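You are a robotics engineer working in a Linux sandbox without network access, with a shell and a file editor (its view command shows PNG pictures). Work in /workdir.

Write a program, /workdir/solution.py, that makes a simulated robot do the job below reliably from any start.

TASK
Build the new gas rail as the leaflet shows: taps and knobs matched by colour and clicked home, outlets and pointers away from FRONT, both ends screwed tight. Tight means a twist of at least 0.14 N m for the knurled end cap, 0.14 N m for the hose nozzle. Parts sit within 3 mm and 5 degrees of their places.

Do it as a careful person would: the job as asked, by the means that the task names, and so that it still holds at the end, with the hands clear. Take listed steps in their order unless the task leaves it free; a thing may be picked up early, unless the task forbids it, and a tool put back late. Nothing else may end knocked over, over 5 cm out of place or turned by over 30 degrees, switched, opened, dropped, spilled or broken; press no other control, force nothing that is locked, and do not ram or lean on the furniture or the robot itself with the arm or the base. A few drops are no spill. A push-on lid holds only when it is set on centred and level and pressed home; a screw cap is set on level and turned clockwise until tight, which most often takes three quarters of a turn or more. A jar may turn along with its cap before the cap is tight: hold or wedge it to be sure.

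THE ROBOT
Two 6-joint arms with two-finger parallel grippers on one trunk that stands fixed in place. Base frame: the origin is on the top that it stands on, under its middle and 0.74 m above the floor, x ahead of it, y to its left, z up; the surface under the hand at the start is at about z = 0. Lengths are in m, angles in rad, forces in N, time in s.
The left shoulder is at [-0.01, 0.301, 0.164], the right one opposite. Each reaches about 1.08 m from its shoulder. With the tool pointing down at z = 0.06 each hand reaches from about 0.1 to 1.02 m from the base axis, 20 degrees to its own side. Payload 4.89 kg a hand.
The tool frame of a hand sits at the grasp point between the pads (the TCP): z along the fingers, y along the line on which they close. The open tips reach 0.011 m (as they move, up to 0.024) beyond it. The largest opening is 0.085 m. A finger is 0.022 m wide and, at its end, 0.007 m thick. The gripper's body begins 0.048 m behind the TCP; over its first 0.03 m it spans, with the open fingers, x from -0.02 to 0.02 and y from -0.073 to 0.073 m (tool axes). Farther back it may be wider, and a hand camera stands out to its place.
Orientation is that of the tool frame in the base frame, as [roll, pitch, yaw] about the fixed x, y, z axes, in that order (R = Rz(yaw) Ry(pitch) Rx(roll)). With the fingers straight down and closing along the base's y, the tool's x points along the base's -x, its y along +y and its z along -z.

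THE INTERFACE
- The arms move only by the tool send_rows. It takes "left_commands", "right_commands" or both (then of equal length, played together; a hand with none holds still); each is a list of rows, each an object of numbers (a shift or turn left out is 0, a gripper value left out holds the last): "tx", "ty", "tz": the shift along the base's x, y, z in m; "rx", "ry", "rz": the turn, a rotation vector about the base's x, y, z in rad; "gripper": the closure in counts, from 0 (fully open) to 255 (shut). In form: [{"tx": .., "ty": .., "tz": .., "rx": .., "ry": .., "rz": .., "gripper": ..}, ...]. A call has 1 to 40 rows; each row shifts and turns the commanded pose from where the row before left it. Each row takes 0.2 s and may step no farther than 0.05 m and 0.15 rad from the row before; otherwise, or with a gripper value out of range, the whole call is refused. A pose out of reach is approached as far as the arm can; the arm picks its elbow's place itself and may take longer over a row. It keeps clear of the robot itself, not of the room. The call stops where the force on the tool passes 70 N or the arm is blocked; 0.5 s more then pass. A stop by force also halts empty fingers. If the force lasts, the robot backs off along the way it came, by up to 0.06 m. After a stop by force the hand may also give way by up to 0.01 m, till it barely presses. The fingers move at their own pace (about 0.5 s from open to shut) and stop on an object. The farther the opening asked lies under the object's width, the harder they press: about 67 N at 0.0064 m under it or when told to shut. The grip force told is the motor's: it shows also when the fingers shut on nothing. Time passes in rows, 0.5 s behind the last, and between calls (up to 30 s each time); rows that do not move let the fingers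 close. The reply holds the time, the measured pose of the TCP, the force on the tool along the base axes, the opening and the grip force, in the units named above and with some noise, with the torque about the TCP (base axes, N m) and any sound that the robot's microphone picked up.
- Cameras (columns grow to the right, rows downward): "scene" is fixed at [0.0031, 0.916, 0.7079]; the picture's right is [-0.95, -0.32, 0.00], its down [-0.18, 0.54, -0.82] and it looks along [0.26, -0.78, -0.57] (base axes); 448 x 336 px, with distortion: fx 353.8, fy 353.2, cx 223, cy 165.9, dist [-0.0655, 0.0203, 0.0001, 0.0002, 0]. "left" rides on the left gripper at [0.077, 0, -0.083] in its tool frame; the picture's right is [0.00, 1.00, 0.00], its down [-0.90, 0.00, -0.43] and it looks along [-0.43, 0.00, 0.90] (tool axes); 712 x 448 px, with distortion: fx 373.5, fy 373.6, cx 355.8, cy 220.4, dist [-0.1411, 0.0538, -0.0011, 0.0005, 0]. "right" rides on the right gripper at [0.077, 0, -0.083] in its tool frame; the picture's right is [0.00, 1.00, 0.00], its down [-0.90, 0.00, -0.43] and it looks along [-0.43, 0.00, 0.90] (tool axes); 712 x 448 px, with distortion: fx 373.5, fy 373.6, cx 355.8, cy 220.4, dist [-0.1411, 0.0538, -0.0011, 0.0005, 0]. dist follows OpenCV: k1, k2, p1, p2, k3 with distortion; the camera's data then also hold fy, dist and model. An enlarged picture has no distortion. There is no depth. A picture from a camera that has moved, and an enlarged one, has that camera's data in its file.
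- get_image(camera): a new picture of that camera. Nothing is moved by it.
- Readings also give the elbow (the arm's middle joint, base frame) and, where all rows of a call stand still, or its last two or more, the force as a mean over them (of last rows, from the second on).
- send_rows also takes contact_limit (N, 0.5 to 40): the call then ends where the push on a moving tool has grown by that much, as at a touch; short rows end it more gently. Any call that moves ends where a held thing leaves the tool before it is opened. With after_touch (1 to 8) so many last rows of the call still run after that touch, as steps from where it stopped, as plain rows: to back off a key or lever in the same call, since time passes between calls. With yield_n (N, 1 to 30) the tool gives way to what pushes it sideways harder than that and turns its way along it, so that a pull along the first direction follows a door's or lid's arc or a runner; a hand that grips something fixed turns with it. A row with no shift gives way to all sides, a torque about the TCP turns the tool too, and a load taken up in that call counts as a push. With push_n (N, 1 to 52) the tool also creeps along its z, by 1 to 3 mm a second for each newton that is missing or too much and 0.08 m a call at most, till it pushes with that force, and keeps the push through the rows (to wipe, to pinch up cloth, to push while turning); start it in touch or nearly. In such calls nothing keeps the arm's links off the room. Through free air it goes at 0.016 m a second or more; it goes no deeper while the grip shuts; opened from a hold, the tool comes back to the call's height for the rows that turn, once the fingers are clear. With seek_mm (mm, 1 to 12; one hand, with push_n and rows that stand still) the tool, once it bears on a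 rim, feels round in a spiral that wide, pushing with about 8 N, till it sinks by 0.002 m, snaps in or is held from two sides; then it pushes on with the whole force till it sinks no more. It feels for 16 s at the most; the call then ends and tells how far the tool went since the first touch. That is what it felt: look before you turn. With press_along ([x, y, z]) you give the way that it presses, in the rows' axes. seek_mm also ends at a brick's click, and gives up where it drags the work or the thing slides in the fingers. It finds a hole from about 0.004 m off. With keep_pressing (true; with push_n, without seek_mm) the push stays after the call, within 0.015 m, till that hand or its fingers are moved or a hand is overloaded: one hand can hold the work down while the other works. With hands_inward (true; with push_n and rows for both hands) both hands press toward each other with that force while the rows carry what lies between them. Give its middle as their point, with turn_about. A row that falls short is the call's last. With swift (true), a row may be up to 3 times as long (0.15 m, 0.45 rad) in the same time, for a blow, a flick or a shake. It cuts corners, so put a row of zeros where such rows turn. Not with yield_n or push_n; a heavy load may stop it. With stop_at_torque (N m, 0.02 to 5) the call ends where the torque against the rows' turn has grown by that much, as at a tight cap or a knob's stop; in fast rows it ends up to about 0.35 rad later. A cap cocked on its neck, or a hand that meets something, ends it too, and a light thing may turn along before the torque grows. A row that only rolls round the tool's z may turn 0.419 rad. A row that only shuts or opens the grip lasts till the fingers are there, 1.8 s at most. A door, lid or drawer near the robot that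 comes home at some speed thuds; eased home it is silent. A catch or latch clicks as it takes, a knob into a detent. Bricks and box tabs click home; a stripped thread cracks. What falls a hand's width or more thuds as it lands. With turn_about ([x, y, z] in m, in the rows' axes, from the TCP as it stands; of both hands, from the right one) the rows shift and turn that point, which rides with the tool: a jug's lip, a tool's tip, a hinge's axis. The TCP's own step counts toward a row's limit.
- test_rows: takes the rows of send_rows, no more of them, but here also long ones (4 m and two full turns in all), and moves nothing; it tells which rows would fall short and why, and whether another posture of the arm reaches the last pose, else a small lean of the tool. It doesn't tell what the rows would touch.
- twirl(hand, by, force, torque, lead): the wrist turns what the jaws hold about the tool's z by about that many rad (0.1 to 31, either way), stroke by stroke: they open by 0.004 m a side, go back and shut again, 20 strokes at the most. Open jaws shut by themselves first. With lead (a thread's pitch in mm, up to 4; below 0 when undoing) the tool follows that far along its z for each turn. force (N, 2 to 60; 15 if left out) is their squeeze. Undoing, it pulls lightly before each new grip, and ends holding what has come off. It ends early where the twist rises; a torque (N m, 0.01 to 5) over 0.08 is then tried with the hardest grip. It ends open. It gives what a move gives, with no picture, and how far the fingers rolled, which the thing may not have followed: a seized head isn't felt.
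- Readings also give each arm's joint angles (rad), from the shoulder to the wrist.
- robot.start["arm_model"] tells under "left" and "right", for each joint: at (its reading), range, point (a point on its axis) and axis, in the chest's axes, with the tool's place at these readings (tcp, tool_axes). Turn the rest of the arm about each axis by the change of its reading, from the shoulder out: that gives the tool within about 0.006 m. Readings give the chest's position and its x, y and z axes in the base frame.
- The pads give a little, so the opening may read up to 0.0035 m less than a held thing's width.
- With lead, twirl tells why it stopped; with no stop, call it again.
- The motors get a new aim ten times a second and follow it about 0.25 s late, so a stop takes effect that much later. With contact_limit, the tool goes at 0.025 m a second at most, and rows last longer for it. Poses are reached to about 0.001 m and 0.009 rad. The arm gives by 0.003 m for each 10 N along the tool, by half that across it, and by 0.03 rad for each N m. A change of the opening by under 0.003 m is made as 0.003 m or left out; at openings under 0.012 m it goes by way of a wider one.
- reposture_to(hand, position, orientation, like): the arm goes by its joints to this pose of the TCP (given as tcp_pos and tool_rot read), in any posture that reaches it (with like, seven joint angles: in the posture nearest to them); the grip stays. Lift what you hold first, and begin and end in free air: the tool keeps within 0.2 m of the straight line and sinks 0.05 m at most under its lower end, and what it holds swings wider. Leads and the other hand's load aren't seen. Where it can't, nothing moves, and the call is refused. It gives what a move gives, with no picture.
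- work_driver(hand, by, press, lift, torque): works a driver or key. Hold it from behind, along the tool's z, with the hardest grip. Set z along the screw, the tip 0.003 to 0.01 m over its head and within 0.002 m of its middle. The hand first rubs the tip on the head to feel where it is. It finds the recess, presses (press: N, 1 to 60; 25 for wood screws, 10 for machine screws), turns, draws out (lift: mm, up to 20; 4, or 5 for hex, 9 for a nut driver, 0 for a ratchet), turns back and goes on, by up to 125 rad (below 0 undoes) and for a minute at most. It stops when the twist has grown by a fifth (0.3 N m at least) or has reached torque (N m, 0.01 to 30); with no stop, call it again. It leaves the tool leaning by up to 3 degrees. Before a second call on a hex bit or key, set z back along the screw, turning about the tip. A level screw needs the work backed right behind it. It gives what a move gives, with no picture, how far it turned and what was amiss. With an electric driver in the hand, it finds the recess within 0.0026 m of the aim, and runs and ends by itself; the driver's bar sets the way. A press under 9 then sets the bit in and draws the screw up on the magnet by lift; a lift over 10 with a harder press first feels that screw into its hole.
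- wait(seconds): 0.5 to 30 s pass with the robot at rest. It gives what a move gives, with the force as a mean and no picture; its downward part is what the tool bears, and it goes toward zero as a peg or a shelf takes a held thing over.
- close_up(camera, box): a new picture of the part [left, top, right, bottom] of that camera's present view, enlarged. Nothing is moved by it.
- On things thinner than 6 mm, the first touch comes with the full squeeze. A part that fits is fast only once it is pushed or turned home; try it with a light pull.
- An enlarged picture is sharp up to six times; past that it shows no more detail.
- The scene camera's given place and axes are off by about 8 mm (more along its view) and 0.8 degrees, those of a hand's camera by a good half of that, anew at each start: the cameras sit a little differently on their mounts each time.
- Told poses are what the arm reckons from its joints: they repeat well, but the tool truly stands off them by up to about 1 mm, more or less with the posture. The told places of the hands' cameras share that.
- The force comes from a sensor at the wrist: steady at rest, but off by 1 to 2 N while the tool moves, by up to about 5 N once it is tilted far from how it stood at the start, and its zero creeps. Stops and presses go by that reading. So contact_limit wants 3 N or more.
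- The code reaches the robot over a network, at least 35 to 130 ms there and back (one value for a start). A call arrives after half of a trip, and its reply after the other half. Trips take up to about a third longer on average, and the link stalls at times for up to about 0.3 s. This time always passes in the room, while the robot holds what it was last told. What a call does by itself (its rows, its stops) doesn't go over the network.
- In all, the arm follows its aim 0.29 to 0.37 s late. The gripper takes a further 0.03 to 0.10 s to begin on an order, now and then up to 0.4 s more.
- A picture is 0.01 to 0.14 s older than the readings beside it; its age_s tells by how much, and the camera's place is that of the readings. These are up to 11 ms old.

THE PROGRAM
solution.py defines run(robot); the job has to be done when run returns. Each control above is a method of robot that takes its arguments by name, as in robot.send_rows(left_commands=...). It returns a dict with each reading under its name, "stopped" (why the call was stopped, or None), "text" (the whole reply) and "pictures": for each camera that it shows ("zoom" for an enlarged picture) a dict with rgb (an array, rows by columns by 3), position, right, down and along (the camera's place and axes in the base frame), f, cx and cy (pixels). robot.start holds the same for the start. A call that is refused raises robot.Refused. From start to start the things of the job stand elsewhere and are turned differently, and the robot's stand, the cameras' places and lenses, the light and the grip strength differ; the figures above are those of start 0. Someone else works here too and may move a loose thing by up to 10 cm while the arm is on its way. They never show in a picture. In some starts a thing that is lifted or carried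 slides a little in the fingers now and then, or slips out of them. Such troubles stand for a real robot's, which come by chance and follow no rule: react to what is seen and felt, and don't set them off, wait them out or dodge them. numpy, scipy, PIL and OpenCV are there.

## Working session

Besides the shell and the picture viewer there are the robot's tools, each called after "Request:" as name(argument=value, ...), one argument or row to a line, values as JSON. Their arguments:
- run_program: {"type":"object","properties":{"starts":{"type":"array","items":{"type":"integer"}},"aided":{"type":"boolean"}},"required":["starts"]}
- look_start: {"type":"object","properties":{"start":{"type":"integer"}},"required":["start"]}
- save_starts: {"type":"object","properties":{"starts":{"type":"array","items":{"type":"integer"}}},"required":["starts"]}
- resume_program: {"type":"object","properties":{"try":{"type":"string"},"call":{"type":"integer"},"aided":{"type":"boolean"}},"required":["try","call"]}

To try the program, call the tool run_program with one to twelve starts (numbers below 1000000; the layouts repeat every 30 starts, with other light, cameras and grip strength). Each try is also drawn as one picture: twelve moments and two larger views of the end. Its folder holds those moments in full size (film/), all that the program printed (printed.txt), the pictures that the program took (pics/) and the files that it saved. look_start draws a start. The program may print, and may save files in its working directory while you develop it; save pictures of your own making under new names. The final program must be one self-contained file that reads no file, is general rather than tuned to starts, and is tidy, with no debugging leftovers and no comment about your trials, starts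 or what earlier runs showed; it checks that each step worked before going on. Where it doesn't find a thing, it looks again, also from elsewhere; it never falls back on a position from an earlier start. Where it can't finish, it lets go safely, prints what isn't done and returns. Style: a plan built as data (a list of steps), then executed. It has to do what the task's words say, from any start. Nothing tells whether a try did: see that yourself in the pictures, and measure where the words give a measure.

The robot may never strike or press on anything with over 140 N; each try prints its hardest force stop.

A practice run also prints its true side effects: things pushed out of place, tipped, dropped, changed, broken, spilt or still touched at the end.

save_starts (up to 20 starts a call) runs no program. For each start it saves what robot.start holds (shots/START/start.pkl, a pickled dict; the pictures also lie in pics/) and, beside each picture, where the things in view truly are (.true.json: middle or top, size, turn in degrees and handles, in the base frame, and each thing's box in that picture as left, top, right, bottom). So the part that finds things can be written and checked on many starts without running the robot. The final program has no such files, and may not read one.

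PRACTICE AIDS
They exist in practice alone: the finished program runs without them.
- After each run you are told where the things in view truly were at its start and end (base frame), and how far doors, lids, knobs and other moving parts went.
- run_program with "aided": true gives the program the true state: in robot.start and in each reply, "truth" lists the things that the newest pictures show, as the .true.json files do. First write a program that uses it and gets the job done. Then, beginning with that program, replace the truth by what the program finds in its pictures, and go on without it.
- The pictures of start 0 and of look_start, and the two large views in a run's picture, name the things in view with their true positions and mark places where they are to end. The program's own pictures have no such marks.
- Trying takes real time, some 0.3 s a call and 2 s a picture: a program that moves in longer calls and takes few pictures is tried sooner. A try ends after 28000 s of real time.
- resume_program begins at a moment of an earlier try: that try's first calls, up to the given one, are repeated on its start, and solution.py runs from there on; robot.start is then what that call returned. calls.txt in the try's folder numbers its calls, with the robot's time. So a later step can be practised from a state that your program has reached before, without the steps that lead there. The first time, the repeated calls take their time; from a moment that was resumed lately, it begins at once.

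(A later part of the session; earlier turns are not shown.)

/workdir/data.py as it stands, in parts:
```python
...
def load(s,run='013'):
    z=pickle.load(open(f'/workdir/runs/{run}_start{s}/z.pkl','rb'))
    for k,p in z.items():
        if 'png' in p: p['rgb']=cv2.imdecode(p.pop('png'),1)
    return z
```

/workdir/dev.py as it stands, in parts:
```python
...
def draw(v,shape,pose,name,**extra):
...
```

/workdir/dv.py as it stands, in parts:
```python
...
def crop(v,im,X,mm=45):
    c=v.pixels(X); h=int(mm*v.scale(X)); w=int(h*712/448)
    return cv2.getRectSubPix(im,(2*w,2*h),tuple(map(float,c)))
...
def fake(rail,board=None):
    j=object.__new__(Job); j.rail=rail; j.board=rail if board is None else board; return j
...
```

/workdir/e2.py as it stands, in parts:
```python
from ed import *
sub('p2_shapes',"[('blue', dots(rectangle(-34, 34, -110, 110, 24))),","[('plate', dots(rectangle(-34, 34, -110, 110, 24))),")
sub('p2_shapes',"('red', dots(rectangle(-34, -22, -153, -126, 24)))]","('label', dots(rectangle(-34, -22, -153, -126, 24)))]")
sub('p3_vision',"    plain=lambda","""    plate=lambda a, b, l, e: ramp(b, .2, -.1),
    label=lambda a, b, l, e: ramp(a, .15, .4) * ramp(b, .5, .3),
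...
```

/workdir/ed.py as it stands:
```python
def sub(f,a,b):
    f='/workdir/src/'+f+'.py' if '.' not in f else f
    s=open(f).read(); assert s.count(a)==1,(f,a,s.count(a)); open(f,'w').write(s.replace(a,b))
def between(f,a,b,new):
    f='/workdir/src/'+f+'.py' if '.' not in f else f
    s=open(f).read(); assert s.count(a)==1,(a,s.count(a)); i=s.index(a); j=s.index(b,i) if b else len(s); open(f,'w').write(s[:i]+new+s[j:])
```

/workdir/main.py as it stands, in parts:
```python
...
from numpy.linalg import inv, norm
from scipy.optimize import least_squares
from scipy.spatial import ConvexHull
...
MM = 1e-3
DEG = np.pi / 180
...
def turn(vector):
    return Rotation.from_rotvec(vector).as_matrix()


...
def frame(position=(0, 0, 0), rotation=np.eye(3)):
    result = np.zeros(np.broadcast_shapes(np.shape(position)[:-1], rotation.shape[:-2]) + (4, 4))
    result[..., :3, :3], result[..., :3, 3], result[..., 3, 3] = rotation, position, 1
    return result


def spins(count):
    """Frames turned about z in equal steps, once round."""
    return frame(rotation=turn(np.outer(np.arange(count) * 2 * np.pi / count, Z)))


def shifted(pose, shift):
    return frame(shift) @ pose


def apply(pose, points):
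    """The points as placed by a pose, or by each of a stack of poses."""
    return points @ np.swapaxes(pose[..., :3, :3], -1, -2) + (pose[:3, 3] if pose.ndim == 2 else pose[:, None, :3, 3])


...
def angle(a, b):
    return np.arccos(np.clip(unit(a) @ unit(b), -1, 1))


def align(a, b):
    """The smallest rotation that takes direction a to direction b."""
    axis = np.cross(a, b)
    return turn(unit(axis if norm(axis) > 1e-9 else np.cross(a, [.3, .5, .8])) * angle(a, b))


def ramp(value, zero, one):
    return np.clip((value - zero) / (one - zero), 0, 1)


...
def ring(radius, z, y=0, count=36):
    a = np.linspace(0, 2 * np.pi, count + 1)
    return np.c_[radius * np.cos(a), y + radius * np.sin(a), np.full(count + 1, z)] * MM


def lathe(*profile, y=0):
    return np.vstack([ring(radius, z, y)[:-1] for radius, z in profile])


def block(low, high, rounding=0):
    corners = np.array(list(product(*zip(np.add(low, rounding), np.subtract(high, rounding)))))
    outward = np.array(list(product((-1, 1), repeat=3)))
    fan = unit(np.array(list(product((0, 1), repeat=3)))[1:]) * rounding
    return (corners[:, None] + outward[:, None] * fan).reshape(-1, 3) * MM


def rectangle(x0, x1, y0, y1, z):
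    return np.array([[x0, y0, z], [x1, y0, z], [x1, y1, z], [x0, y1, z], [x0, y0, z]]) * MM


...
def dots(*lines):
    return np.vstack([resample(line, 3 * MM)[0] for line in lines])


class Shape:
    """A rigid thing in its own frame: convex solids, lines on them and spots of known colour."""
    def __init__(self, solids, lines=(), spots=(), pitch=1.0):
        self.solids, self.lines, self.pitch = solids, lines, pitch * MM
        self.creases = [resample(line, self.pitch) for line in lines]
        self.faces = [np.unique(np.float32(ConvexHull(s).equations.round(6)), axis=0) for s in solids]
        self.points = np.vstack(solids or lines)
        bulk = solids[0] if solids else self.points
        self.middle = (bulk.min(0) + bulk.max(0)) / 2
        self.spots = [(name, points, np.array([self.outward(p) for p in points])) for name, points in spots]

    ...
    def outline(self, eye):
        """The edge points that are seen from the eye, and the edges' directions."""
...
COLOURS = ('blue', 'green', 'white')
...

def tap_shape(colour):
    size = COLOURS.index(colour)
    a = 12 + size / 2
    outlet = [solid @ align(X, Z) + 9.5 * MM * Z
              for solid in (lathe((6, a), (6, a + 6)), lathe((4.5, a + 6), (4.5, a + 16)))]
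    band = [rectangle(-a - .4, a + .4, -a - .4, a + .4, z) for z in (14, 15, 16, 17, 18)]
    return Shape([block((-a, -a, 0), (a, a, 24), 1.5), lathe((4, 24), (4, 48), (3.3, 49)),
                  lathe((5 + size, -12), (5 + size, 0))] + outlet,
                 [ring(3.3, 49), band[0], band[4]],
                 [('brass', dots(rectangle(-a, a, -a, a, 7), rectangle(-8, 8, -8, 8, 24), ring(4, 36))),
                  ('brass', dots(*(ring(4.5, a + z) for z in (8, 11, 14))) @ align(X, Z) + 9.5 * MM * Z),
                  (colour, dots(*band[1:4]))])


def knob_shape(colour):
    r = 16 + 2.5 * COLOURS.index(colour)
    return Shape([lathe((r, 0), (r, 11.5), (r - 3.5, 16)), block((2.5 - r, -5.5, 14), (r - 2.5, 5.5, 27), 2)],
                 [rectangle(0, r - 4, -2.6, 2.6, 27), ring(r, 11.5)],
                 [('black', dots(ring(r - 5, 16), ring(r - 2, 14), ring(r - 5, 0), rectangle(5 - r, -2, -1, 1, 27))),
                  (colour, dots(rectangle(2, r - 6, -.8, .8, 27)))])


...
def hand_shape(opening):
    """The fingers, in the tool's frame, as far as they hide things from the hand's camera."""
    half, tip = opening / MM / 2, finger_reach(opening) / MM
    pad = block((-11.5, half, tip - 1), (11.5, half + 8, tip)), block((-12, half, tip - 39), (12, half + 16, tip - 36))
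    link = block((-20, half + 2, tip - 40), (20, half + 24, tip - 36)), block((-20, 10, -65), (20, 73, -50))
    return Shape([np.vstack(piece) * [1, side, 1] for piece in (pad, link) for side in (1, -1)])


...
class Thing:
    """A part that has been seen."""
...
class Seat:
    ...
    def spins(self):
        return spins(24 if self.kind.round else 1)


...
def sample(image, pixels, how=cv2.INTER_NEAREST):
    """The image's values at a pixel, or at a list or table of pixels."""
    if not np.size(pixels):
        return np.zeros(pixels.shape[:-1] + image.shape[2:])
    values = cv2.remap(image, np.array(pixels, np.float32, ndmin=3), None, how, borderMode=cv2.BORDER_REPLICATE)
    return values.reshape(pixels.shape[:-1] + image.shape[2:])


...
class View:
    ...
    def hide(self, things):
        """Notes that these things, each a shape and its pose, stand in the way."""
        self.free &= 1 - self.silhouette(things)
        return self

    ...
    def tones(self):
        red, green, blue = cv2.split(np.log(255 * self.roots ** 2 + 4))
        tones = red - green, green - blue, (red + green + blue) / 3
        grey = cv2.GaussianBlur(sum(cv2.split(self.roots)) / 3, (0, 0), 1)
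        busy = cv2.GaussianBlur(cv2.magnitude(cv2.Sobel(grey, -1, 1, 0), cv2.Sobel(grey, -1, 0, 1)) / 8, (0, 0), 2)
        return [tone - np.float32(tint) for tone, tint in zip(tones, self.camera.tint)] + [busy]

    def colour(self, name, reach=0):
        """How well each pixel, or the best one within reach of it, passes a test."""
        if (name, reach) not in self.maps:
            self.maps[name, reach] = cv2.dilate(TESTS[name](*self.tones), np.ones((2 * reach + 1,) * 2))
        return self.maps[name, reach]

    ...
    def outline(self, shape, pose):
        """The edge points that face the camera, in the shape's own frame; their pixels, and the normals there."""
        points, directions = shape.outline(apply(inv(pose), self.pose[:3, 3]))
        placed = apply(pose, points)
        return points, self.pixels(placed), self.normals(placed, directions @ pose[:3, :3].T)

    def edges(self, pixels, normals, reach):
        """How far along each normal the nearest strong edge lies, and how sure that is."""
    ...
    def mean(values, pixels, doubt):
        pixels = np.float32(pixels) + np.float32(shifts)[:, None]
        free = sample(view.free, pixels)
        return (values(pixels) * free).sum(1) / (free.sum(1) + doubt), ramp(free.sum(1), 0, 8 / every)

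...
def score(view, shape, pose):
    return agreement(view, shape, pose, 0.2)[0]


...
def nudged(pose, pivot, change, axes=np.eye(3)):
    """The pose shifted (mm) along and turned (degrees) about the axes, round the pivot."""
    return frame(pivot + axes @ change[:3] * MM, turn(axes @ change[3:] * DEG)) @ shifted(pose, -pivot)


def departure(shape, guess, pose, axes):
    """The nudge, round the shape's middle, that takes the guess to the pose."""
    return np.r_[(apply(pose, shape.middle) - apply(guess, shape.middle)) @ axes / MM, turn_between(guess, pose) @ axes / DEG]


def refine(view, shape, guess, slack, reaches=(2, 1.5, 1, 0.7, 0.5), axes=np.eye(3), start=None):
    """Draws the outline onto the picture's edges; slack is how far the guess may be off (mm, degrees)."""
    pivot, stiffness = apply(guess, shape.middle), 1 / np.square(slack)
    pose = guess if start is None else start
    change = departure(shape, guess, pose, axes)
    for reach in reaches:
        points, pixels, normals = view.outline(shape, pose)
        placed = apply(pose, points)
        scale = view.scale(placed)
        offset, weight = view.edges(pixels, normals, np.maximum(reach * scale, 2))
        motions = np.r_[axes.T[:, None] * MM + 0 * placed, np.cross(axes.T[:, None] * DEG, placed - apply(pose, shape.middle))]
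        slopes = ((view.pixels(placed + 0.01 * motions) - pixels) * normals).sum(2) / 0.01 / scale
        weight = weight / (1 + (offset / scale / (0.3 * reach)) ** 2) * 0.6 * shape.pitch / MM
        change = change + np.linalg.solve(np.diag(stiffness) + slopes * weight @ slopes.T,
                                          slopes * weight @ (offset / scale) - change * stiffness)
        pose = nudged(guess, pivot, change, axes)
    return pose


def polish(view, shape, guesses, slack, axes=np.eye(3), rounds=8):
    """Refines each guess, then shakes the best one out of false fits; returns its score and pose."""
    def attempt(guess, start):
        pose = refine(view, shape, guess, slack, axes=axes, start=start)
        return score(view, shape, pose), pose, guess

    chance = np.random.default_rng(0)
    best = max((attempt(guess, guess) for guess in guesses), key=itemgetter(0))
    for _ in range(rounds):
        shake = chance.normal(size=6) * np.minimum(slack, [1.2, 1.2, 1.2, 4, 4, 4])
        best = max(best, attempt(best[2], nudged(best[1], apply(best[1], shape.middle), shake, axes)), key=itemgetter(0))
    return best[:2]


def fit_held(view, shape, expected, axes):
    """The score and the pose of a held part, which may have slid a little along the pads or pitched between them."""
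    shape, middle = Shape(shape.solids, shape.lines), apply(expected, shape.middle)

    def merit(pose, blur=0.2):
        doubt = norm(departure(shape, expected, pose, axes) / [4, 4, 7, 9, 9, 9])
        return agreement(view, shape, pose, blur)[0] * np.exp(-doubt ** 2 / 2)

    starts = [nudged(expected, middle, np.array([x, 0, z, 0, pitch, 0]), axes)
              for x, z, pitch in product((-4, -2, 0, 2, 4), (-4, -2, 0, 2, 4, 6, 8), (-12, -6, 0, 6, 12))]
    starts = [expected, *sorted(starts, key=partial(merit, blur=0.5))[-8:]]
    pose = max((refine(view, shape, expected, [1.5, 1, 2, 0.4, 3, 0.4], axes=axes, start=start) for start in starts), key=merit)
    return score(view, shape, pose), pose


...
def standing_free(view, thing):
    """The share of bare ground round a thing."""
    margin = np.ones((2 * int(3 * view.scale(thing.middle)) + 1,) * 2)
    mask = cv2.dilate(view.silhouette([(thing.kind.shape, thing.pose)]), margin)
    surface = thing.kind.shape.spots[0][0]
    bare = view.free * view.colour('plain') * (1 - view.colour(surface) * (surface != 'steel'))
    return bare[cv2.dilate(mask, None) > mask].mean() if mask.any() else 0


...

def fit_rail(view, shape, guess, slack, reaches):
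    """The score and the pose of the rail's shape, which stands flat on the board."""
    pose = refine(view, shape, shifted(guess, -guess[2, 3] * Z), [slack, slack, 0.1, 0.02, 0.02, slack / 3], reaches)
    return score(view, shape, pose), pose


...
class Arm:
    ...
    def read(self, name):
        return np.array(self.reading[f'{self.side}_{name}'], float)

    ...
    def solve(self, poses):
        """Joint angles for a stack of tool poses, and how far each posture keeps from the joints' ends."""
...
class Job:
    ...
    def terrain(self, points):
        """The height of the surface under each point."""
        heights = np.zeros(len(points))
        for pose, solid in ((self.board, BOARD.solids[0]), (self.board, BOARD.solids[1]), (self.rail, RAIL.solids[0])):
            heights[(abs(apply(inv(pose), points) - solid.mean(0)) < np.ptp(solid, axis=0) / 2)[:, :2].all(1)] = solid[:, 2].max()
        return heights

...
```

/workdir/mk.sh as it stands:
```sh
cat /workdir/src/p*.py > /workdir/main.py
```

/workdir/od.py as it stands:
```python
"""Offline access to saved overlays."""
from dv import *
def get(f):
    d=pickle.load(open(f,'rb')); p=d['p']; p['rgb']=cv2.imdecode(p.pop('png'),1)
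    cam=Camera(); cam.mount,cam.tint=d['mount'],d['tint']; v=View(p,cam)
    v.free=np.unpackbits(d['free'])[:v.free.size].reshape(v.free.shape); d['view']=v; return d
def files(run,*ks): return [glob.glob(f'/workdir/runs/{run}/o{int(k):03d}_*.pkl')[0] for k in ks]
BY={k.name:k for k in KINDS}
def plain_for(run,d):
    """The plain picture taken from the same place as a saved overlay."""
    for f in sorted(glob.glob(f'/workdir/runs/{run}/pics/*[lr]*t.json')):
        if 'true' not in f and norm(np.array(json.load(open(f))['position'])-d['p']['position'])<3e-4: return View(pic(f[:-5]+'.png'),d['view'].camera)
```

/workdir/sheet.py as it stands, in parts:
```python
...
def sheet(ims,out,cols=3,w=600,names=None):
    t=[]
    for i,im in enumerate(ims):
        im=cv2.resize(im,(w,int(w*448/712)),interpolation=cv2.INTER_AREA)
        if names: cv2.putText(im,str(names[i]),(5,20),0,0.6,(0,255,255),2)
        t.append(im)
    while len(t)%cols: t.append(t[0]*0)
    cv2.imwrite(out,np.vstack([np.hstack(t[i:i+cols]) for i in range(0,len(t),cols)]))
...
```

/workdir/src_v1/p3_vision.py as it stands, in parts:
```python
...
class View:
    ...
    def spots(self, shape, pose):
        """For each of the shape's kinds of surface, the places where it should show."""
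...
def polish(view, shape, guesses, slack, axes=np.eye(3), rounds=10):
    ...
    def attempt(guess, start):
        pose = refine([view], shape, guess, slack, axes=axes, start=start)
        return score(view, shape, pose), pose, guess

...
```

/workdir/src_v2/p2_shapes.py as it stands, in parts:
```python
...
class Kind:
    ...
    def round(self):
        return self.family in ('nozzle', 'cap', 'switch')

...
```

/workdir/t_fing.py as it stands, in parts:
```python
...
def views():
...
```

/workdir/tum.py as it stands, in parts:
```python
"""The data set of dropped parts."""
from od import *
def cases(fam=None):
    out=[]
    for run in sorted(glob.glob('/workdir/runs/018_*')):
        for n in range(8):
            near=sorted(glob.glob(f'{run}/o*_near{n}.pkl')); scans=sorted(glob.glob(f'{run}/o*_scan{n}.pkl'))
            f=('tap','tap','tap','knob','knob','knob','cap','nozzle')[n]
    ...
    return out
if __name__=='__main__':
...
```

View /workdir/v/a.png

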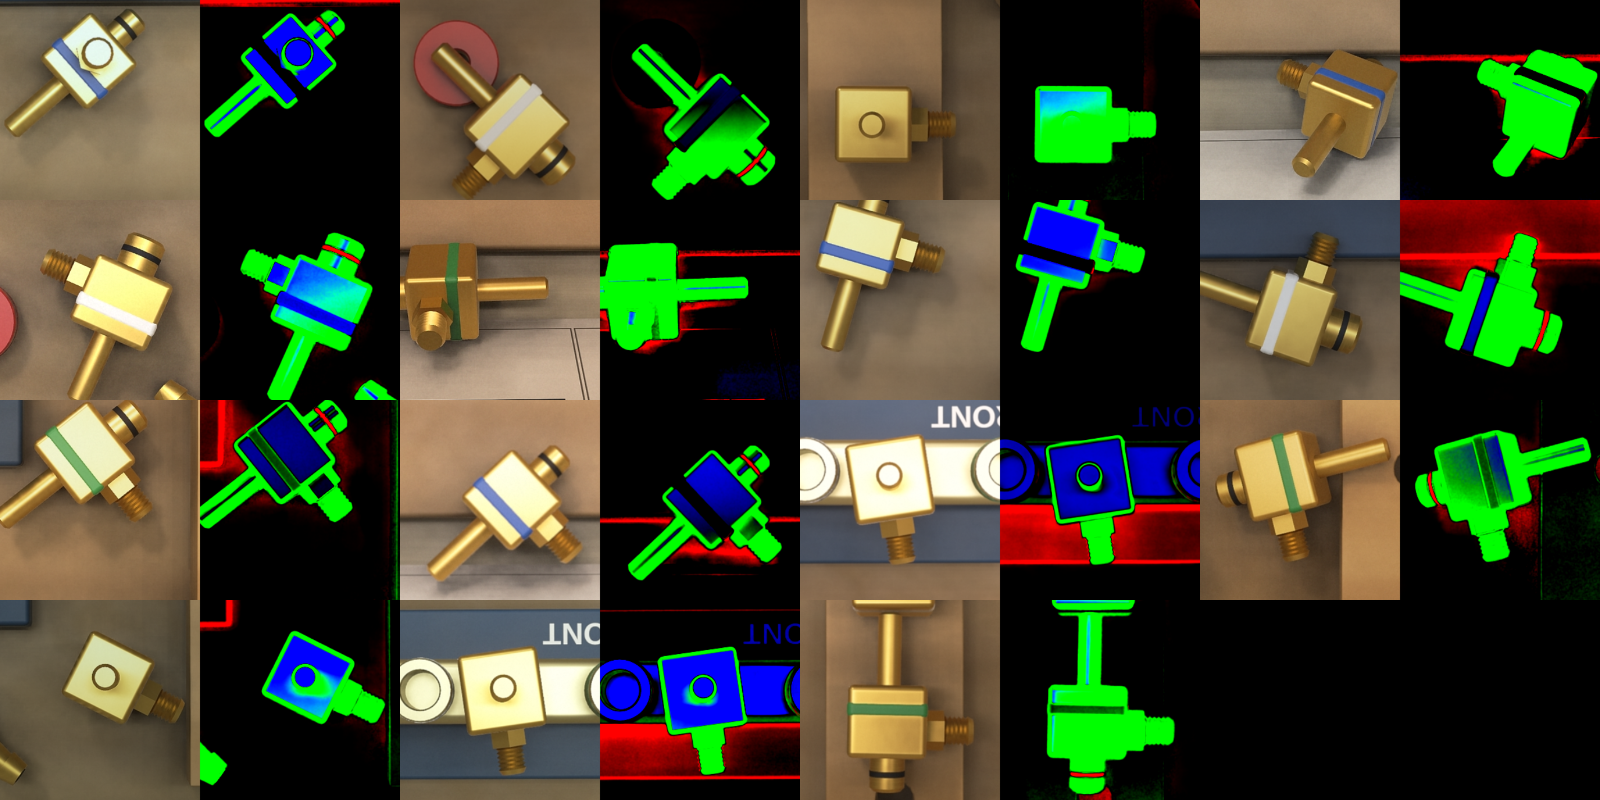

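```bash
cd /workdir && cat > e3.py <<'EOF'
from ed import *
between('p3_vision','def refine(view, shape, guess','def fit_held','''def pull(view, shape, pose, reach, axes):
    """The normal equations for the nudge that takes the outline onto the nearest edges within reach mm."""
    points, pixels, normals = view.outline(shape, pose)
    placed = apply(pose, points)
    scale, arms = view.scale(placed), placed - apply(pose, shape.middle)
    offset, weight = view.edges(pixels, normals, np.maximum(reach * scale, 2))
    motions = np.r_[axes.T[:, None] * MM + 0 * arms, np.cross(axes.T[:, None] * DEG, arms)]
    slopes = ((view.pixels(placed + 0.01 * motions) - pixels) * normals).sum(2) / 0.01 / scale
    weight = weight / (1 + (offset / scale / (0.3 * reach)) ** 2) * 0.6 * shape.pitch / MM
    return slopes * weight @ np.c_[slopes.T, offset / scale]


def refine(views, shape, guess, slack, reaches=(2, 1.5, 1, 0.7, 0.5), axes=np.eye(3), start=None):
    """Draws the outline onto the pictures' edges; slack is how far the guess may be off (mm, degrees)."""
    pivot, stiffness = apply(guess, shape.middle), 1 / np.square(slack)
    pose = guess if start is None else start
    change = departure(shape, guess, pose, axes)
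    for reach in reaches:
        equations = sum(pull(view, shape, pose, reach, axes) for view in views)
        change = change + np.linalg.solve(np.diag(stiffness) + equations[:, :6], equations[:, 6] - change * stiffness)
        pose = nudged(guess, pivot, change, axes)
    return pose


def polish(views, shape, guesses, slack, rounds=8):
    """Refines each guess, then shakes the best one out of false fits; returns its score and pose."""
    def attempt(guess, start):
        pose = refine(views, shape, guess, slack, start=start)
        return np.mean([score(view, shape, pose) for view in views]), pose, guess

    chance = np.random.default_rng(0)
    best = max((attempt(guess, guess) for guess in guesses), key=itemgetter(0))
    for _ in range(rounds):
        shake = chance.normal(size=6) * np.minimum(slack, [1.2, 1.2, 1.2, 4, 4, 4])
        best = max(best, attempt(best[2], nudged(best[1], apply(best[1], shape.middle), shake)), key=itemgetter(0))
    return best[:2]


''')
import re
for f in ('p3_vision','p6_job'):
    f=f'/workdir/src/{f}.py'; s=open(f).read()
    s=s.replace('refine(view, ','refine([view], ').replace('polish(view, ','polish([view], '); open(f,'w').write(s)
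EOF
python e3.py; sh mk.sh; grep -n "refine(\|polish(" main.py | cut -c1-150
cat > st.py <<'EOF'
from tum import *
def surface(kind): return kind.shape.spots[0][0]
def likeness(view,kind,point):
    """1 where the picture has the colour of the kind, -1 where it has not, 0 where hidden; one pixel is 1.5 mm."""
    zoom=1/(1.5*view.scale(point))
    mask=cv2.resize(view.colour(surface(kind)),None,fx=zoom,fy=zoom,interpolation=cv2.INTER_AREA)
    big=view.colour(surface(kind)); k=int(3*view.scale(point))*2+1
    big=cv2.morphologyEx(big,cv2.MORPH_CLOSE,cv2.getStructuringElement(cv2.MORPH_ELLIPSE,(k,k)))
    fill=np.zeros_like(view.free)
    cs=cv2.findContours(np.uint8(big>.5),cv2.RETR_CCOMP,cv2.CHAIN_APPROX_SIMPLE)[0]
    cv2.drawContours(fill,[c for c in cs if cv2.contourArea(c)<(45*view.scale(point))**2],-1,1,-1) if 0 else [cv2.fillPoly(fill,[c],1) for c in cs if cv2.contourArea(c)<(45*view.scale(point))**2]
    big=np.maximum(big,fill)
    return cv2.resize((2*big-1)*view.free,None,fx=zoom,fy=zoom,interpolation=cv2.INTER_AREA),zoom
def study(views,kind,point,K=12):
    shape=kind.shape
    maps=[likeness(v,kind,point) for v in views]
    places=point+np.array(list(product(np.arange(-18,19,1.5),repeat=3)))*MM
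    px=[np.float32(v.pixels(places)*z) for v,(m,z) in zip(views,maps)]
    res=[]
    for up in [*kind.rests,*kind.tumbles]:
        for R in spins(24)[:,:3,:3]@align(up,Z):
            pose=frame(point-R@shape.middle,R); tot=0
            for v,(m,z),p in zip(views,maps,px):
                t=np.zeros((61,61),np.uint8); c=v.pixels(point)
                for s in shape.solids: cv2.fillConvexPoly(t,cv2.convexHull(np.int32(((v.pixels(apply(pose,s))-c)*z+30)*16)),1,8,4)
                tot=tot+sample(cv2.filter2D(m,-1,np.float32(t),borderType=cv2.BORDER_CONSTANT),p)
            i=tot.argmax(); res.append((tot[i],shifted(pose,places[i]-point)))
    res.sort(key=itemgetter(0),reverse=True)
    return res
if __name__=='__main__':
    ims=[];names=[]
    for name,near,_ in cases(sys.argv[1])[int(sys.argv[2])::2]:
        D=[get(f) for f in near]; views=[d['view'] for d in D]; views=views[:1]+views[2:] if len(views)>3 else views
        kind=BY[D[0]['kind']]; t0=time.process_time()
        res=study(views,kind,D[0]['point']+[0,0,.006]); t1=time.process_time()
        fits=[polish(views,kind.shape,[p],[4,4,4,10,10,10],rounds=0) for _,p in res[:30]]
        k=int(np.argmax([f[0] for f in fits])); s,pose=polish(views,kind.shape,[fits[k][1]],[4,4,4,10,10,10],rounds=6)
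        tr=D[-1]['true']; c=apply(pose,(kind.shape.points.min(0)+kind.shape.points.max(0))/2)
        print(name,f"s{s:.2f} rank{k} top{fits[0][0]:.2f} tilt {angle(pose[:3,2],Z)/DEG:.0f}/{tr['tilt']}",(c-tr['centre'])*1e3,f'{t1-t0:.1f}+{time.process_time()-t1:.1f}s',flush=True)
        pickle.dump(pose,open(f'v/st_{name}.pkl','wb'))
EOF
python st.py tap 0 > v/o0.txt & python st.py tap 1 > v/o1.txt; wait; cat v/o0.txt v/o1.txt
```

```text
568:def refine(views, shape, guess, slack, reaches=(2, 1.5, 1, 0.7, 0.5), axes=np.eye(3), start=None):
580:def polish(views, shape, guesses, slack, rounds=8):
583:        pose = refine(views, shape, guess, slack, start=start)
605:    pose = max((refine([view], shape, expected, [1.5, 1, 2, 0.4, 3, 0.4], axes=axes, start=start) for start in starts), key=merit)
667:        rough = polish([view], kind.shape, guesses, slack, rounds=3)[1]
669:            pose = polish([view], kind.shape, [settled(kind, rough, level)], slack, rounds=2)[1]
688:    pose = refine([view], shape, shifted(guess, -guess[2, 3] * Z), [slack, slack, 0.1, 0.02, 0.02, slack / 3], reaches)
726:        pose = refine([view], shape, pose, np.array([10, 10, 8, 1, 1, 2]) * reach / 20, reaches)
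1179:        self.board = refine([view], BOARD, slide(view, BOARD, self.rail, 20, 2.5)[1], [9, 9, .1, .1, .1, 2], (5, 4, 3, 2, 2))
1419:        merit, pose = polish([view], kind.shape, guesses, [0.5, 0.5, 3, 2, 2, 6])
1.0 s0.66 rank3 top0.14 tilt 89/90 [ 0.9 -0.8  0.2] 6.1+2.2s
1.2 s0.60 rank0 top0.57 tilt 88/87 [ 0.2  0.7 -0.8] 5.9+2.5s
11.1 s0.43 rank4 top0.31 tilt 14/0 [-0.5 -0.9 -3.7] 6.0+1.9s
12.0 s0.70 rank1 top0.26 tilt 44/44 [ 0.7 -0.8  1. ] 6.0+2.1s
12.2 s0.64 rank1 top0.39 tilt 89/90 [ 1.1 -0.6 -0.3] 5.7+2.3s
14.1 s0.27 rank1 top0.23 tilt 90/90 [0.3 2.1 2.7] 5.9+2.4s
16.0 s0.69 rank1 top0.69 tilt 90/90 [-1.3 -7.2 -8.2] 5.8+2.1s
16.2 s0.64 rank1 top0.50 tilt 90/90 [ 7.5 -2.1 -9.4] 5.7+2.2s
18.1 s0.67 rank15 top0.22 tilt 90/90 [-5.5 -4.1 -8.5] 5.6+2.0s
23.0 s0.65 rank1 top0.60 tilt 90/90 [-5.3 -3.4 -8. ] 5.6+2.0s
23.2 s0.54 rank13 top0.40 tilt 0/0 [-8.8  6.4 -1.4] 5.6+2.4s
4.1 s0.63 rank0 top0.52 tilt 76/77 [-0.1  1.4 -0.5] 5.7+2.1s
6.0 s0.68 rank0 top0.49 tilt 0/0 [ 0.4  0.1 -1.2] 5.8+1.9s
6.2 s0.55 rank9 top0.34 tilt 1/0 [-8.6  6.1 -1.2] 5.7+2.1s
8.1 s0.58 rank2 top0.50 tilt 91/90 [ 2.3 -7.9 -8.9] 5.7+2.0s
1.1 s0.39 rank22 top0.22 tilt 45/53 [-0.2 -0.1  1.3] 6.2+2.4s
11.0 s0.55 rank0 top0.38 tilt 1/0 [-0.8 -0.4 -0.5] 5.9+2.3s
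11.2 s0.68 rank7 top0.49 tilt 90/90 [-7.1  1.2 -8.2] 5.8+2.0s
12.1 s0.65 rank1 top0.53 tilt 90/90 [ 4.7 -8.3 -8.3] 5.9+2.1s
14.0 s0.67 rank1 top0.24 tilt 89/90 [1.6 1.2 0.6] 5.7+2.1s
14.2 s0.59 rank2 top0.35 tilt 90/90 [ 1.1 -1.6 -0.2] 5.9+2.4s
16.1 s0.69 rank1 top0.52 tilt 90/90 [-6.9 -1.7 -8.1] 5.7+2.0s
18.0 s0.67 rank0 top0.66 tilt 90/90 [ 0.5  0.7 -0.3] 5.5+2.0s
18.2 s0.64 rank0 top0.60 tilt 90/90 [0.1 0.8 0.2] 5.5+2.2s
23.1 s0.56 rank8 top0.32 tilt 89/90 [ 0.4 -7.5 -8.8] 5.5+2.1s
4.0 s0.66 rank0 top0.66 tilt 90/90 [-0.5  1.2  0.3] 5.6+2.2s
4.2 s0.57 rank0 top0.40 tilt 2/0 [ 1.3  2.  -1.2] 5.8+2.0s
6.1 s0.64 rank4 top0.37 tilt 90/90 [ 3.3 -6.9 -8.4] 5.8+2.2s
8.0 s0.62 rank1 top0.04 tilt 1/0 [ 1.7 -0.2 -0.6] 5.7+2.2s
```

```bash
cd /workdir && cat > t_sv.py <<'EOF'
from tum import *
C={n:(a,b) for n,a,b in cases()}
ims=[];names=[]
for a in sys.argv[1:]:
    n,k=a.split(':'); d=get(C[n][0][int(k)]); v=d['view']; pose=pickle.load(open(f'v/st_{n}.pkl','rb')); sh=BY[d['kind']].shape
    ims.append(crop(v,draw(v,sh,pose),apply(pose,sh.middle),38)); names.append(a)
sheet(ims,'v/a.png',cols=3,w=520,names=names)
EOF
python t_sv.py 16.0:0 16.0:1 23.1:1 23.1:2 14.1:0 14.1:2 1.1:1 11.1:2 23.2:0
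```

```text
(no output)
```

View /workdir/v/a.png

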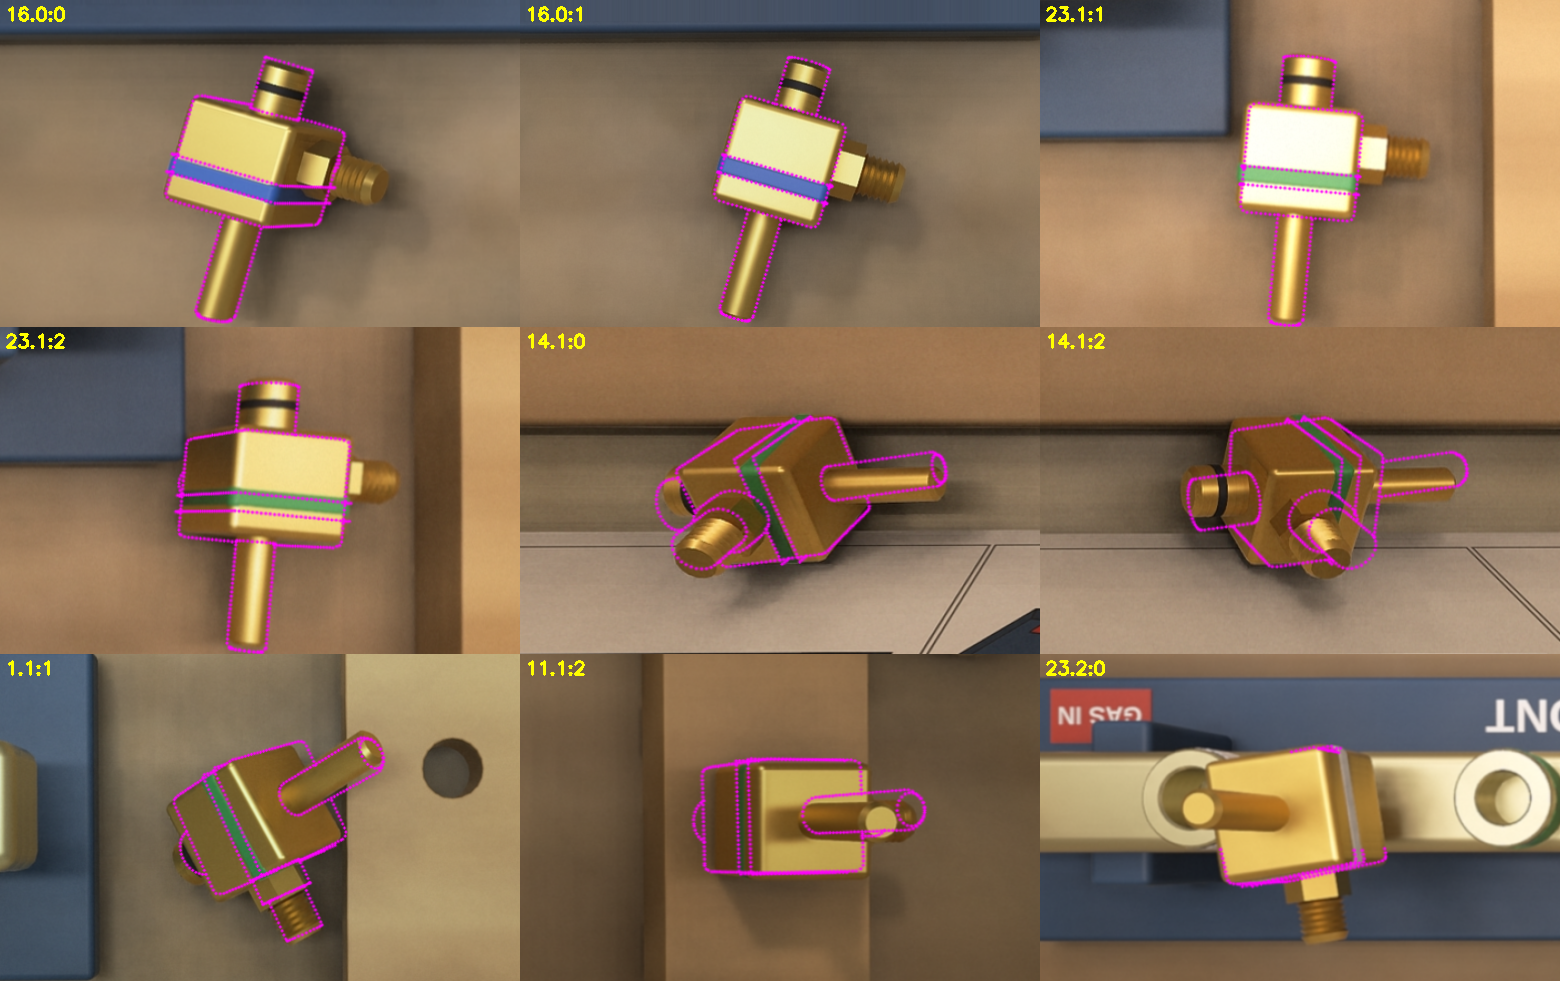

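```bash
cd /workdir && cat > e4.py <<'EOF'
from ed import *
between('p2_shapes','def tap_shape(colour):','def knob_shape','''def tap_shape(colour):
    size = COLOURS.index(colour)
    a, stem = 12 + size / 2, 5 + size

    def outlet(points):
        return points @ align(X, Z) + (a * X + 10.3 * Z) * MM

    nut = np.vstack([ring(6.8, z, count=6) for z in (0, 6.3)])
    band = [rectangle(-a - .2, a + .2, -a - .2, a + .2, z) for z in (13.6, 14.6, 15.6, 16.6, 17.6)]
    return Shape([block((-a, -a, 0), (a, a, 24), 1.5), lathe((4, 24), (4, 48), (3.3, 49)),
                  lathe((stem, -12), (stem, 0)), outlet(nut), outlet(lathe((4.6, 6.3), (4.6, 16)))],
                 [ring(3.3, 49), band[0], band[4], ring(stem + .2, -6.9), ring(stem + .2, -4.7)],
                 [('brass', dots(rectangle(-a, a, -a, a, 7), rectangle(-8, 8, -8, 8, 24), ring(4, 36))),
                  ('brass', outlet(dots(*(ring(4.6, z) for z in (8, 11, 14))))),
                  (colour, dots(*band[1:4]))])


''')
sub('p3_vision','def fit_rail(view','''def likeness(view, surface, zoom):
    """A reduced picture: 1 on this kind of surface and on what it encloses, 0 where it is hidden, -1 elsewhere."""
    reduce = partial(cv2.resize, dsize=None, fx=zoom, fy=zoom, interpolation=cv2.INTER_AREA)
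    found = reduce(view.colour(surface))
    enclosed = binary_fill_holes(cv2.morphologyEx(np.uint8(found > 0.3), cv2.MORPH_CLOSE, np.ones((3, 3))))
    return (2 * np.maximum(found, cv2.erode(np.uint8(enclosed), None)) - 1) * reduce(np.float32(view.free))


def triangulate(views, kind, point):
    """The part of this kind that best explains several views of a point, however it lies and whatever it lies on."""
    def grid(*axes):
        return np.array(list(product(*axes))) * MM

    def sighted(maps, places):
        return sum(sample(values, view.pixels(places) * zoom) for view, values, zoom in zip(views, maps, zooms))

    def stencil(view, rotation, zoom):
        mask, pose = np.zeros((61, 61), np.float32), frame(point - rotation @ shape.middle, rotation)
        for solid in shape.solids:
            corners = (view.pixels(apply(pose, solid)) - view.pixels(point)) * zoom + 30
            cv2.fillConvexPoly(mask, cv2.convexHull(np.int32(16 * corners)), 1, shift=4)
        return mask

    def match(rotation):
        covered = sighted([cv2.filter2D(values, -1, stencil(view, rotation, zoom))
                           for view, values, zoom in zip(views, likenesses, zooms)], near)
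        return covered.max(), frame(near[covered.argmax()] - rotation @ shape.middle, rotation)

    def climbed(best):
        for spread in np.linspace(9, 2, 20) * DEG:
            best = max(best, match(turn(chance.normal(size=3) * spread) @ best[1][:3, :3]), key=itemgetter(0))
        return best[1]

    shape, chance = kind.shape, np.random.default_rng(0)
    zooms = [0.7 / view.scale(point) for view in views]
    likenesses = [likeness(view, shape.surface, zoom) for view, zoom in zip(views, zooms)]
    wide = point + grid(range(-36, 37, 3), range(-36, 37, 3), range(-15, 90, 3))
    point = wide[sighted([cv2.GaussianBlur(values, (0, 0), 7) for values in likenesses], wide).argmax()]
    near = point + grid(*[np.arange(-10.5, 11, 1.5)] * 3)
    rough = sorted(map(match, Rotation.random(1200, chance).as_matrix()), key=itemgetter(0))
    fits = [polish(views, shape, [climbed(guess)], [3, 3, 3, 8, 8, 8], rounds=1) for guess in rough[-24:]]
    _, pose = max(fits, key=lambda fit: fit[0] * max(match(fit[1][:3, :3])[0], 0) ** 2)
    merit, pose = polish(views, shape, [pose], [3, 3, 3, 8, 8, 8])
    return Thing(kind, pose, merit)


def fit_rail(view''')
sub('p0_head','from scipy.optimize','from scipy.ndimage import binary_fill_holes\nfrom scipy.optimize')
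sub('p1_geometry','''        self.spots = [(name''','''        self.surface = spots[0][0] if spots else None    # what most of it looks like
        self.spots = [(name''')
sub('p3_vision','surface = thing.kind.shape.spots[0][0]','surface = thing.kind.shape.surface')
EOF
python e4.py; sh mk.sh; cat > st.py <<'EOF'
from tum import *
for name,near,_ in cases(sys.argv[1])[int(sys.argv[2])::2]:
    D=[get(f) for f in near]; views=[d['view'] for d in D]; views=views[:1]+views[2:] if len(views)>3 else views
    for v,d in zip([d['view'] for d in D],D):
        v.free[:]=0; v.free[3:-3,3:-3]=1; v.hide([(hand_shape(d['opening']),d['tool'])])
    kind=BY[D[0]['kind']]; t0=time.process_time()
    p=D[0]['point'].copy(); p[2]=.022
    t=triangulate(views,kind,p); pose=t.pose
    tr=D[-1]['true']; c=apply(pose,(kind.shape.points.min(0)+kind.shape.points.max(0))/2)
    print(name,f"s{t.score:.2f} tilt {angle(pose[:3,2],Z)/DEG:.0f}/{tr['tilt']}",(c-tr['centre'])*1e3,np.array([score(v,kind.shape,pose) for v in views]).round(2).tolist() if t.score<.5 else '',f'{time.process_time()-t0:.1f}s',flush=True)
    pickle.dump(pose,open(f'v/st_{name}.pkl','wb'))
EOF
python st.py tap 0 > v/o0.txt & python st.py tap 1 > v/o1.txt; wait; cat v/o0.txt v/o1.txt
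```

```text
1.0 s0.62 tilt 90/90 [ 0.8 -1.   0.3]  10.1s
1.2 s0.57 tilt 90/87 [ 0.5  0.8 -1. ]  10.3s
11.1 s0.63 tilt 1/0 [-0.6 -0.8 -0.5]  10.1s
12.0 s0.68 tilt 44/44 [ 0.6 -0.9  1.3]  10.4s
12.2 s0.63 tilt 91/90 [ 1.  -0.7 -0.5]  10.7s
14.1 s0.63 tilt 89/90 [ 1.6  0.7 -0.1]  10.5s
16.0 s0.65 tilt 91/90 [ 0.9  0.7 -0.6]  10.1s
16.2 s0.60 tilt 91/90 [ 0.6  0.3 -1.1]  9.9s
18.1 s0.62 tilt 91/90 [ 0.8  1.1 -0.7]  10.3s
23.0 s0.63 tilt 91/90 [0.5 2.2 0.1]  10.4s
23.2 s0.70 tilt 1/0 [ 0.6  0.2 -1.6]  11.8s
4.1 s0.60 tilt 77/77 [-0.1  1.5 -0.3]  9.9s
6.0 s0.71 tilt 1/0 [ 0.3  0.  -1.4]  10.3s
6.2 s0.65 tilt 1/0 [ 0.8 -0.1 -1.3]  12.1s
8.1 s0.54 tilt 91/90 [ 2.1  0.4 -0.3]  10.4s
1.1 s0.67 tilt 54/53 [ 0.1 -0.6  0.3]  10.2s
11.0 s0.54 tilt 1/0 [-0.8 -0.4 -0.6]  10.5s
11.2 s0.62 tilt 91/90 [ 1.  -0.   0.8]  10.2s
12.1 s0.62 tilt 90/90 [ 0.7 -1.  -0.6]  10.5s
14.0 s0.64 tilt 90/90 [1.8 1.  0.2]  10.0s
14.2 s0.58 tilt 90/90 [  1.7  -1.4 -15.9]  10.1s
16.1 s0.63 tilt 91/90 [0.8 0.1 0.3]  9.7s
18.0 s0.62 tilt 90/90 [ 0.5  0.7 -0.3]  9.7s
18.2 s0.62 tilt 91/90 [0.1 0.9 0.6]  10.0s
23.1 s0.54 tilt 91/90 [ 0.   0.9 -0.7]  10.2s
4.0 s0.61 tilt 91/90 [-0.3  1.2 -0.1]  9.6s
4.2 s0.70 tilt 1/0 [ 1.3  1.8 -1.4]  11.0s
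6.1 s0.58 tilt 90/90 [ 0.1  0.5 -0.5]  10.3s
8.0 s0.62 tilt 1/0 [ 2.   0.2 -1.4]  10.3s
```

```bash
cd /workdir && python - <<'EOF'
from ed import *
sub('p3_vision','def triangulate(views, kind, point):','def triangulate(views, kind, point, terrain):')
sub('p3_vision','''    _, pose = max(fits, key=lambda fit: fit[0] * max(match(fit[1][:3, :3])[0], 0) ** 2)
''','''    _, pose = max(fits, key=lambda fit: fit[0] * plausibility(fit[1]))
''')
sub('p3_vision','''    shape, chance = kind.shape, np.random.default_rng(0)
''','''    def plausibility(pose):
        body = apply(pose, kind.body)
        return max(match(pose[:3, :3])[0], 0) ** 2 * ramp((terrain(body) - body[:, 2]).max(), 0.012, 0.003)

    shape, chance = kind.shape, np.random.default_rng(0)
''')
sub('st.py','triangulate(views,kind,p)',"triangulate(views,kind,p,fake(D[0]['rail'],D[0]['board']).terrain)")
EOF
sh mk.sh; for f in knob cap nozzle; do python st.py $f 0 > v/o0.txt & python st.py $f 1 > v/o1.txt; wait; echo $f; cat v/o0.txt v/o1.txt; done
```

```text
knob
1.3 s0.47 tilt 126/126 [-0.5  0.5 -0. ] [0.48, 0.49, 0.45] 6.7s
1.5 s0.17 tilt 16/0 [0.1 5.3 3.5] [0.1, 0.21, 0.18] 7.8s
11.4 s0.32 tilt 122/0 [-0.7 -2.1 -2.5] [0.43, 0.38, 0.16] 7.9s
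12.3 s0.33 tilt 110/0 [ 1.4 -3.1 -2.2] [0.57, 0.26, 0.16] 7.6s
12.5 s0.77 tilt 19/19 [ 0.4 -1.   1. ]  8.0s
14.4 s0.09 tilt 68/0 [-33.9   7.1  29.5] [0.09, 0.04, 0.15] 7.9s
16.3 s0.72 tilt 1/0 [0.8 1.3 0.6]  7.9s
16.5 s0.45 tilt 17/0 [ 2.4 -0.2  1.4] [0.4, 0.57, 0.37] 8.0s
18.4 s0.70 tilt 175/0 [  1.1   1.2 -15.2]  9.1s
23.3 s0.34 tilt 111/0 [0.4 2.2 0.4] [0.31, 0.4, 0.31] 8.2s
23.5 s0.09 tilt 107/90 [-4.5 15.3 13.9] [0.11, 0.15, 0.0] 8.2s
4.4 s0.31 tilt 119/0 [-0.9 -2.5 -2.3] [0.35, 0.38, 0.2] 8.1s
6.3 s0.33 tilt 116/0 [ 0.2  1.4 -0. ] [0.3, 0.41, 0.29] 8.1s
6.5 s0.22 tilt 32/0 [ 0.1 -3.1 -0. ] [0.28, 0.33, 0.06] 7.8s
8.4 s0.60 tilt 133/132 [ 1.4 -0.5  0.8]  8.0s
1.4 s0.04 tilt 6/132 [-31.    6.2  13.8] [0.06, 0.03, 0.02] 7.0s
11.3 s0.04 tilt 76/0 [-41.8   0.6  59. ] [0.0, 0.02, 0.11] 7.6s
11.5 s0.35 tilt 156/0 [ 1.9  3.4 -5.6] [0.32, 0.39, 0.34] 7.8s
12.4 s0.67 tilt 133/132 [ 0.5 -1.5 -0. ]  7.8s
14.3 s0.28 tilt 113/0 [0.1 0.2 0.4] [0.25, 0.37, 0.23] 7.7s
14.5 s0.60 tilt 137/137 [ 0.5 -1.3 -0.2]  8.2s
16.4 s0.32 tilt 129/0 [-1.6 -1.2 -0.4] [0.3, 0.45, 0.21] 7.8s
18.3 s0.36 tilt 114/0 [-0.3  1.9 -0.4] [0.25, 0.54, 0.29] 7.8s
18.5 s0.69 tilt 177/0 [ -0.1   0.5 -14.8]  9.1s
23.4 s0.43 tilt 144/0 [-2.9  0.8 -5.7] [0.4, 0.6, 0.29] 7.7s
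4.3 s0.32 tilt 116/0 [-1.2  2.3 -0.7] [0.24, 0.51, 0.21] 7.8s
4.5 s0.48 tilt 9/0 [0.4 0.9 0.3] [0.49, 0.47, 0.49] 8.0s
6.4 s0.31 tilt 130/0 [-0.1 -1.8 -2.9] [0.43, 0.3, 0.21] 7.7s
8.3 s0.04 tilt 25/0 [-46.2   5.5  68.8] [0.11, 0.0, 0.0] 7.8s
8.5 s0.47 tilt 157/0 [ 0.8  2.4 -5.9] [0.5, 0.44, 0.49] 7.8s
cap
1.6 s0.11 tilt 77/87 [ 0.4 -0.6 -2.1] [0.1, 0.08, 0.14] 7.5s
12.6 s0.13 tilt 118/180 [ 3.4 -1.   6.4] [0.15, 0.12, 0.14] 7.6s
16.6 s0.09 tilt 102/87 [ 0.4  0.2 -1.1] [0.12, 0.11, 0.03] 7.5s
6.6 s0.12 tilt 111/180 [4.1 0.7 5.2] [0.18, 0.14, 0.03] 7.8s
11.6 s0.14 tilt 117/180 [2.3 2.7 4.7] [0.17, 0.13, 0.11] 7.4s
14.6 s0.08 tilt 117/0 [4.2 0.9 4.7] [0.1, 0.08, 0.07] 7.8s
23.6 s0.12 tilt 115/180 [4.4 0.4 5.2] [0.12, 0.12, 0.13] 7.6s
8.6 s0.08 tilt 114/0 [2.9 1.  4. ] [0.09, 0.09, 0.06] 7.5s
nozzle
11.7 s0.53 tilt 88/87 [-0.6 -0.8 -0. ]  9.6s
16.7 s0.04 tilt 95/80 [-8.9 19.4 -7.3] [0.02, 0.05, 0.04] 9.8s
23.7 s0.60 tilt 90/90 [ 0.8  0.6 -0.6]  9.9s
14.7 s0.59 tilt 82/82 [ 1.6  0.6 -0.2]  9.9s
18.7 s0.59 tilt 85/86 [ 0.2  0.6 -0.2]  9.7s
4.7 s0.11 tilt 30/79 [-36.4 -12.2  73.8] [0.19, 0.08, 0.06] 10.3s
```

```bash
cd /workdir && cat > t_mask.py <<'EOF'
from tum import *
C={n:(a,b) for n,a,b in cases()}
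ims=[]
for a in sys.argv[1:]:
    n,k=a.split(':'); d=get(C[n][0][int(k)]); v=d['view']; sh=BY[d['kind']].shape
    v.free[:]=1; v.hide([(hand_shape(d['opening']),d['tool'])])
    z=.7/v.scale(d['point']); m=cv2.resize(likeness(v,sh.surface,z),(712,448),interpolation=cv2.INTER_NEAREST)
    im=np.hstack([v.rgb[...,::-1][54:394,186:526],np.dstack([np.uint8(127*(m+1))]*3)[54:394,186:526]]); ims.append(cv2.resize(im,(400,200)))
    c=v.pixels(np.array(d['true']['centre'])).astype(int); box=np.s_[c[1]-30:c[1]+30,c[0]-30:c[0]+30]
    print(a,[np.percentile(t[box],[10,50,90]).round(2).tolist() for t in map(np.float64,v.tones[:3])])
rows=[np.hstack((ims+[ims[0]*0]*4)[k:k+4]) for k in range(0,len(ims),4)]
cv2.imwrite('v/a.png',np.vstack(rows))
EOF
python t_mask.py 1.5:0 11.4:0 12.3:3 14.4:0 23.5:0 1.4:2 11.3:0 14.3:2 6.5:0 8.3:3 8.5:0 16.4:3 1.6:0 12.6:0 16.6:2 8.6:3
```

```text
1.5:0 [[0.04, 0.05, 0.07], [0.05, 0.07, 0.09], [-1.86, -1.17, 0.19]]
11.4:0 [[0.02, 0.07, 0.12], [0.07, 0.11, 0.19], [-1.6, -1.29, -0.85]]
12.3:3 [[0.06, 0.09, 0.14], [0.13, 0.17, 0.22], [-1.18, -1.05, -0.84]]
14.4:0 [[0.04, 0.07, 0.11], [0.09, 0.12, 0.17], [-1.43, -1.15, -1.03]]
23.5:0 [[0.04, 0.07, 0.1], [0.07, 0.1, 0.15], [-1.85, -1.54, -1.17]]
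1.4:2 [[0.04, 0.07, 0.08], [0.05, 0.13, 0.15], [-1.38, -1.17, -1.14]]
11.3:0 [[-0.3, 0.06, 0.14], [-0.39, 0.08, 0.17], [-1.67, -1.23, -0.36]]
14.3:2 [[0.03, 0.06, 0.13], [0.07, 0.11, 0.19], [-2.0, -1.63, -0.7]]
6.5:0 [[0.03, 0.06, 0.12], [0.04, 0.09, 0.12], [-1.79, -1.39, 0.28]]
8.3:3 [[0.04, 0.07, 0.13], [0.09, 0.13, 0.19], [-1.16, -1.0, -0.81]]
8.5:0 [[0.03, 0.06, 0.1], [0.04, 0.08, 0.13], [-1.53, -1.13, -0.84]]Traceback (most recent call last):
  File "/workdir/t_mask.py", line 5, in <module>
    n,k=a.split(':'); d=get(C[n][0][int(k)]); v=d['view']; sh=BY[d['kind']].shape
                            ~~~~~~~^^^^^^^^
IndexError: list index out of range
```

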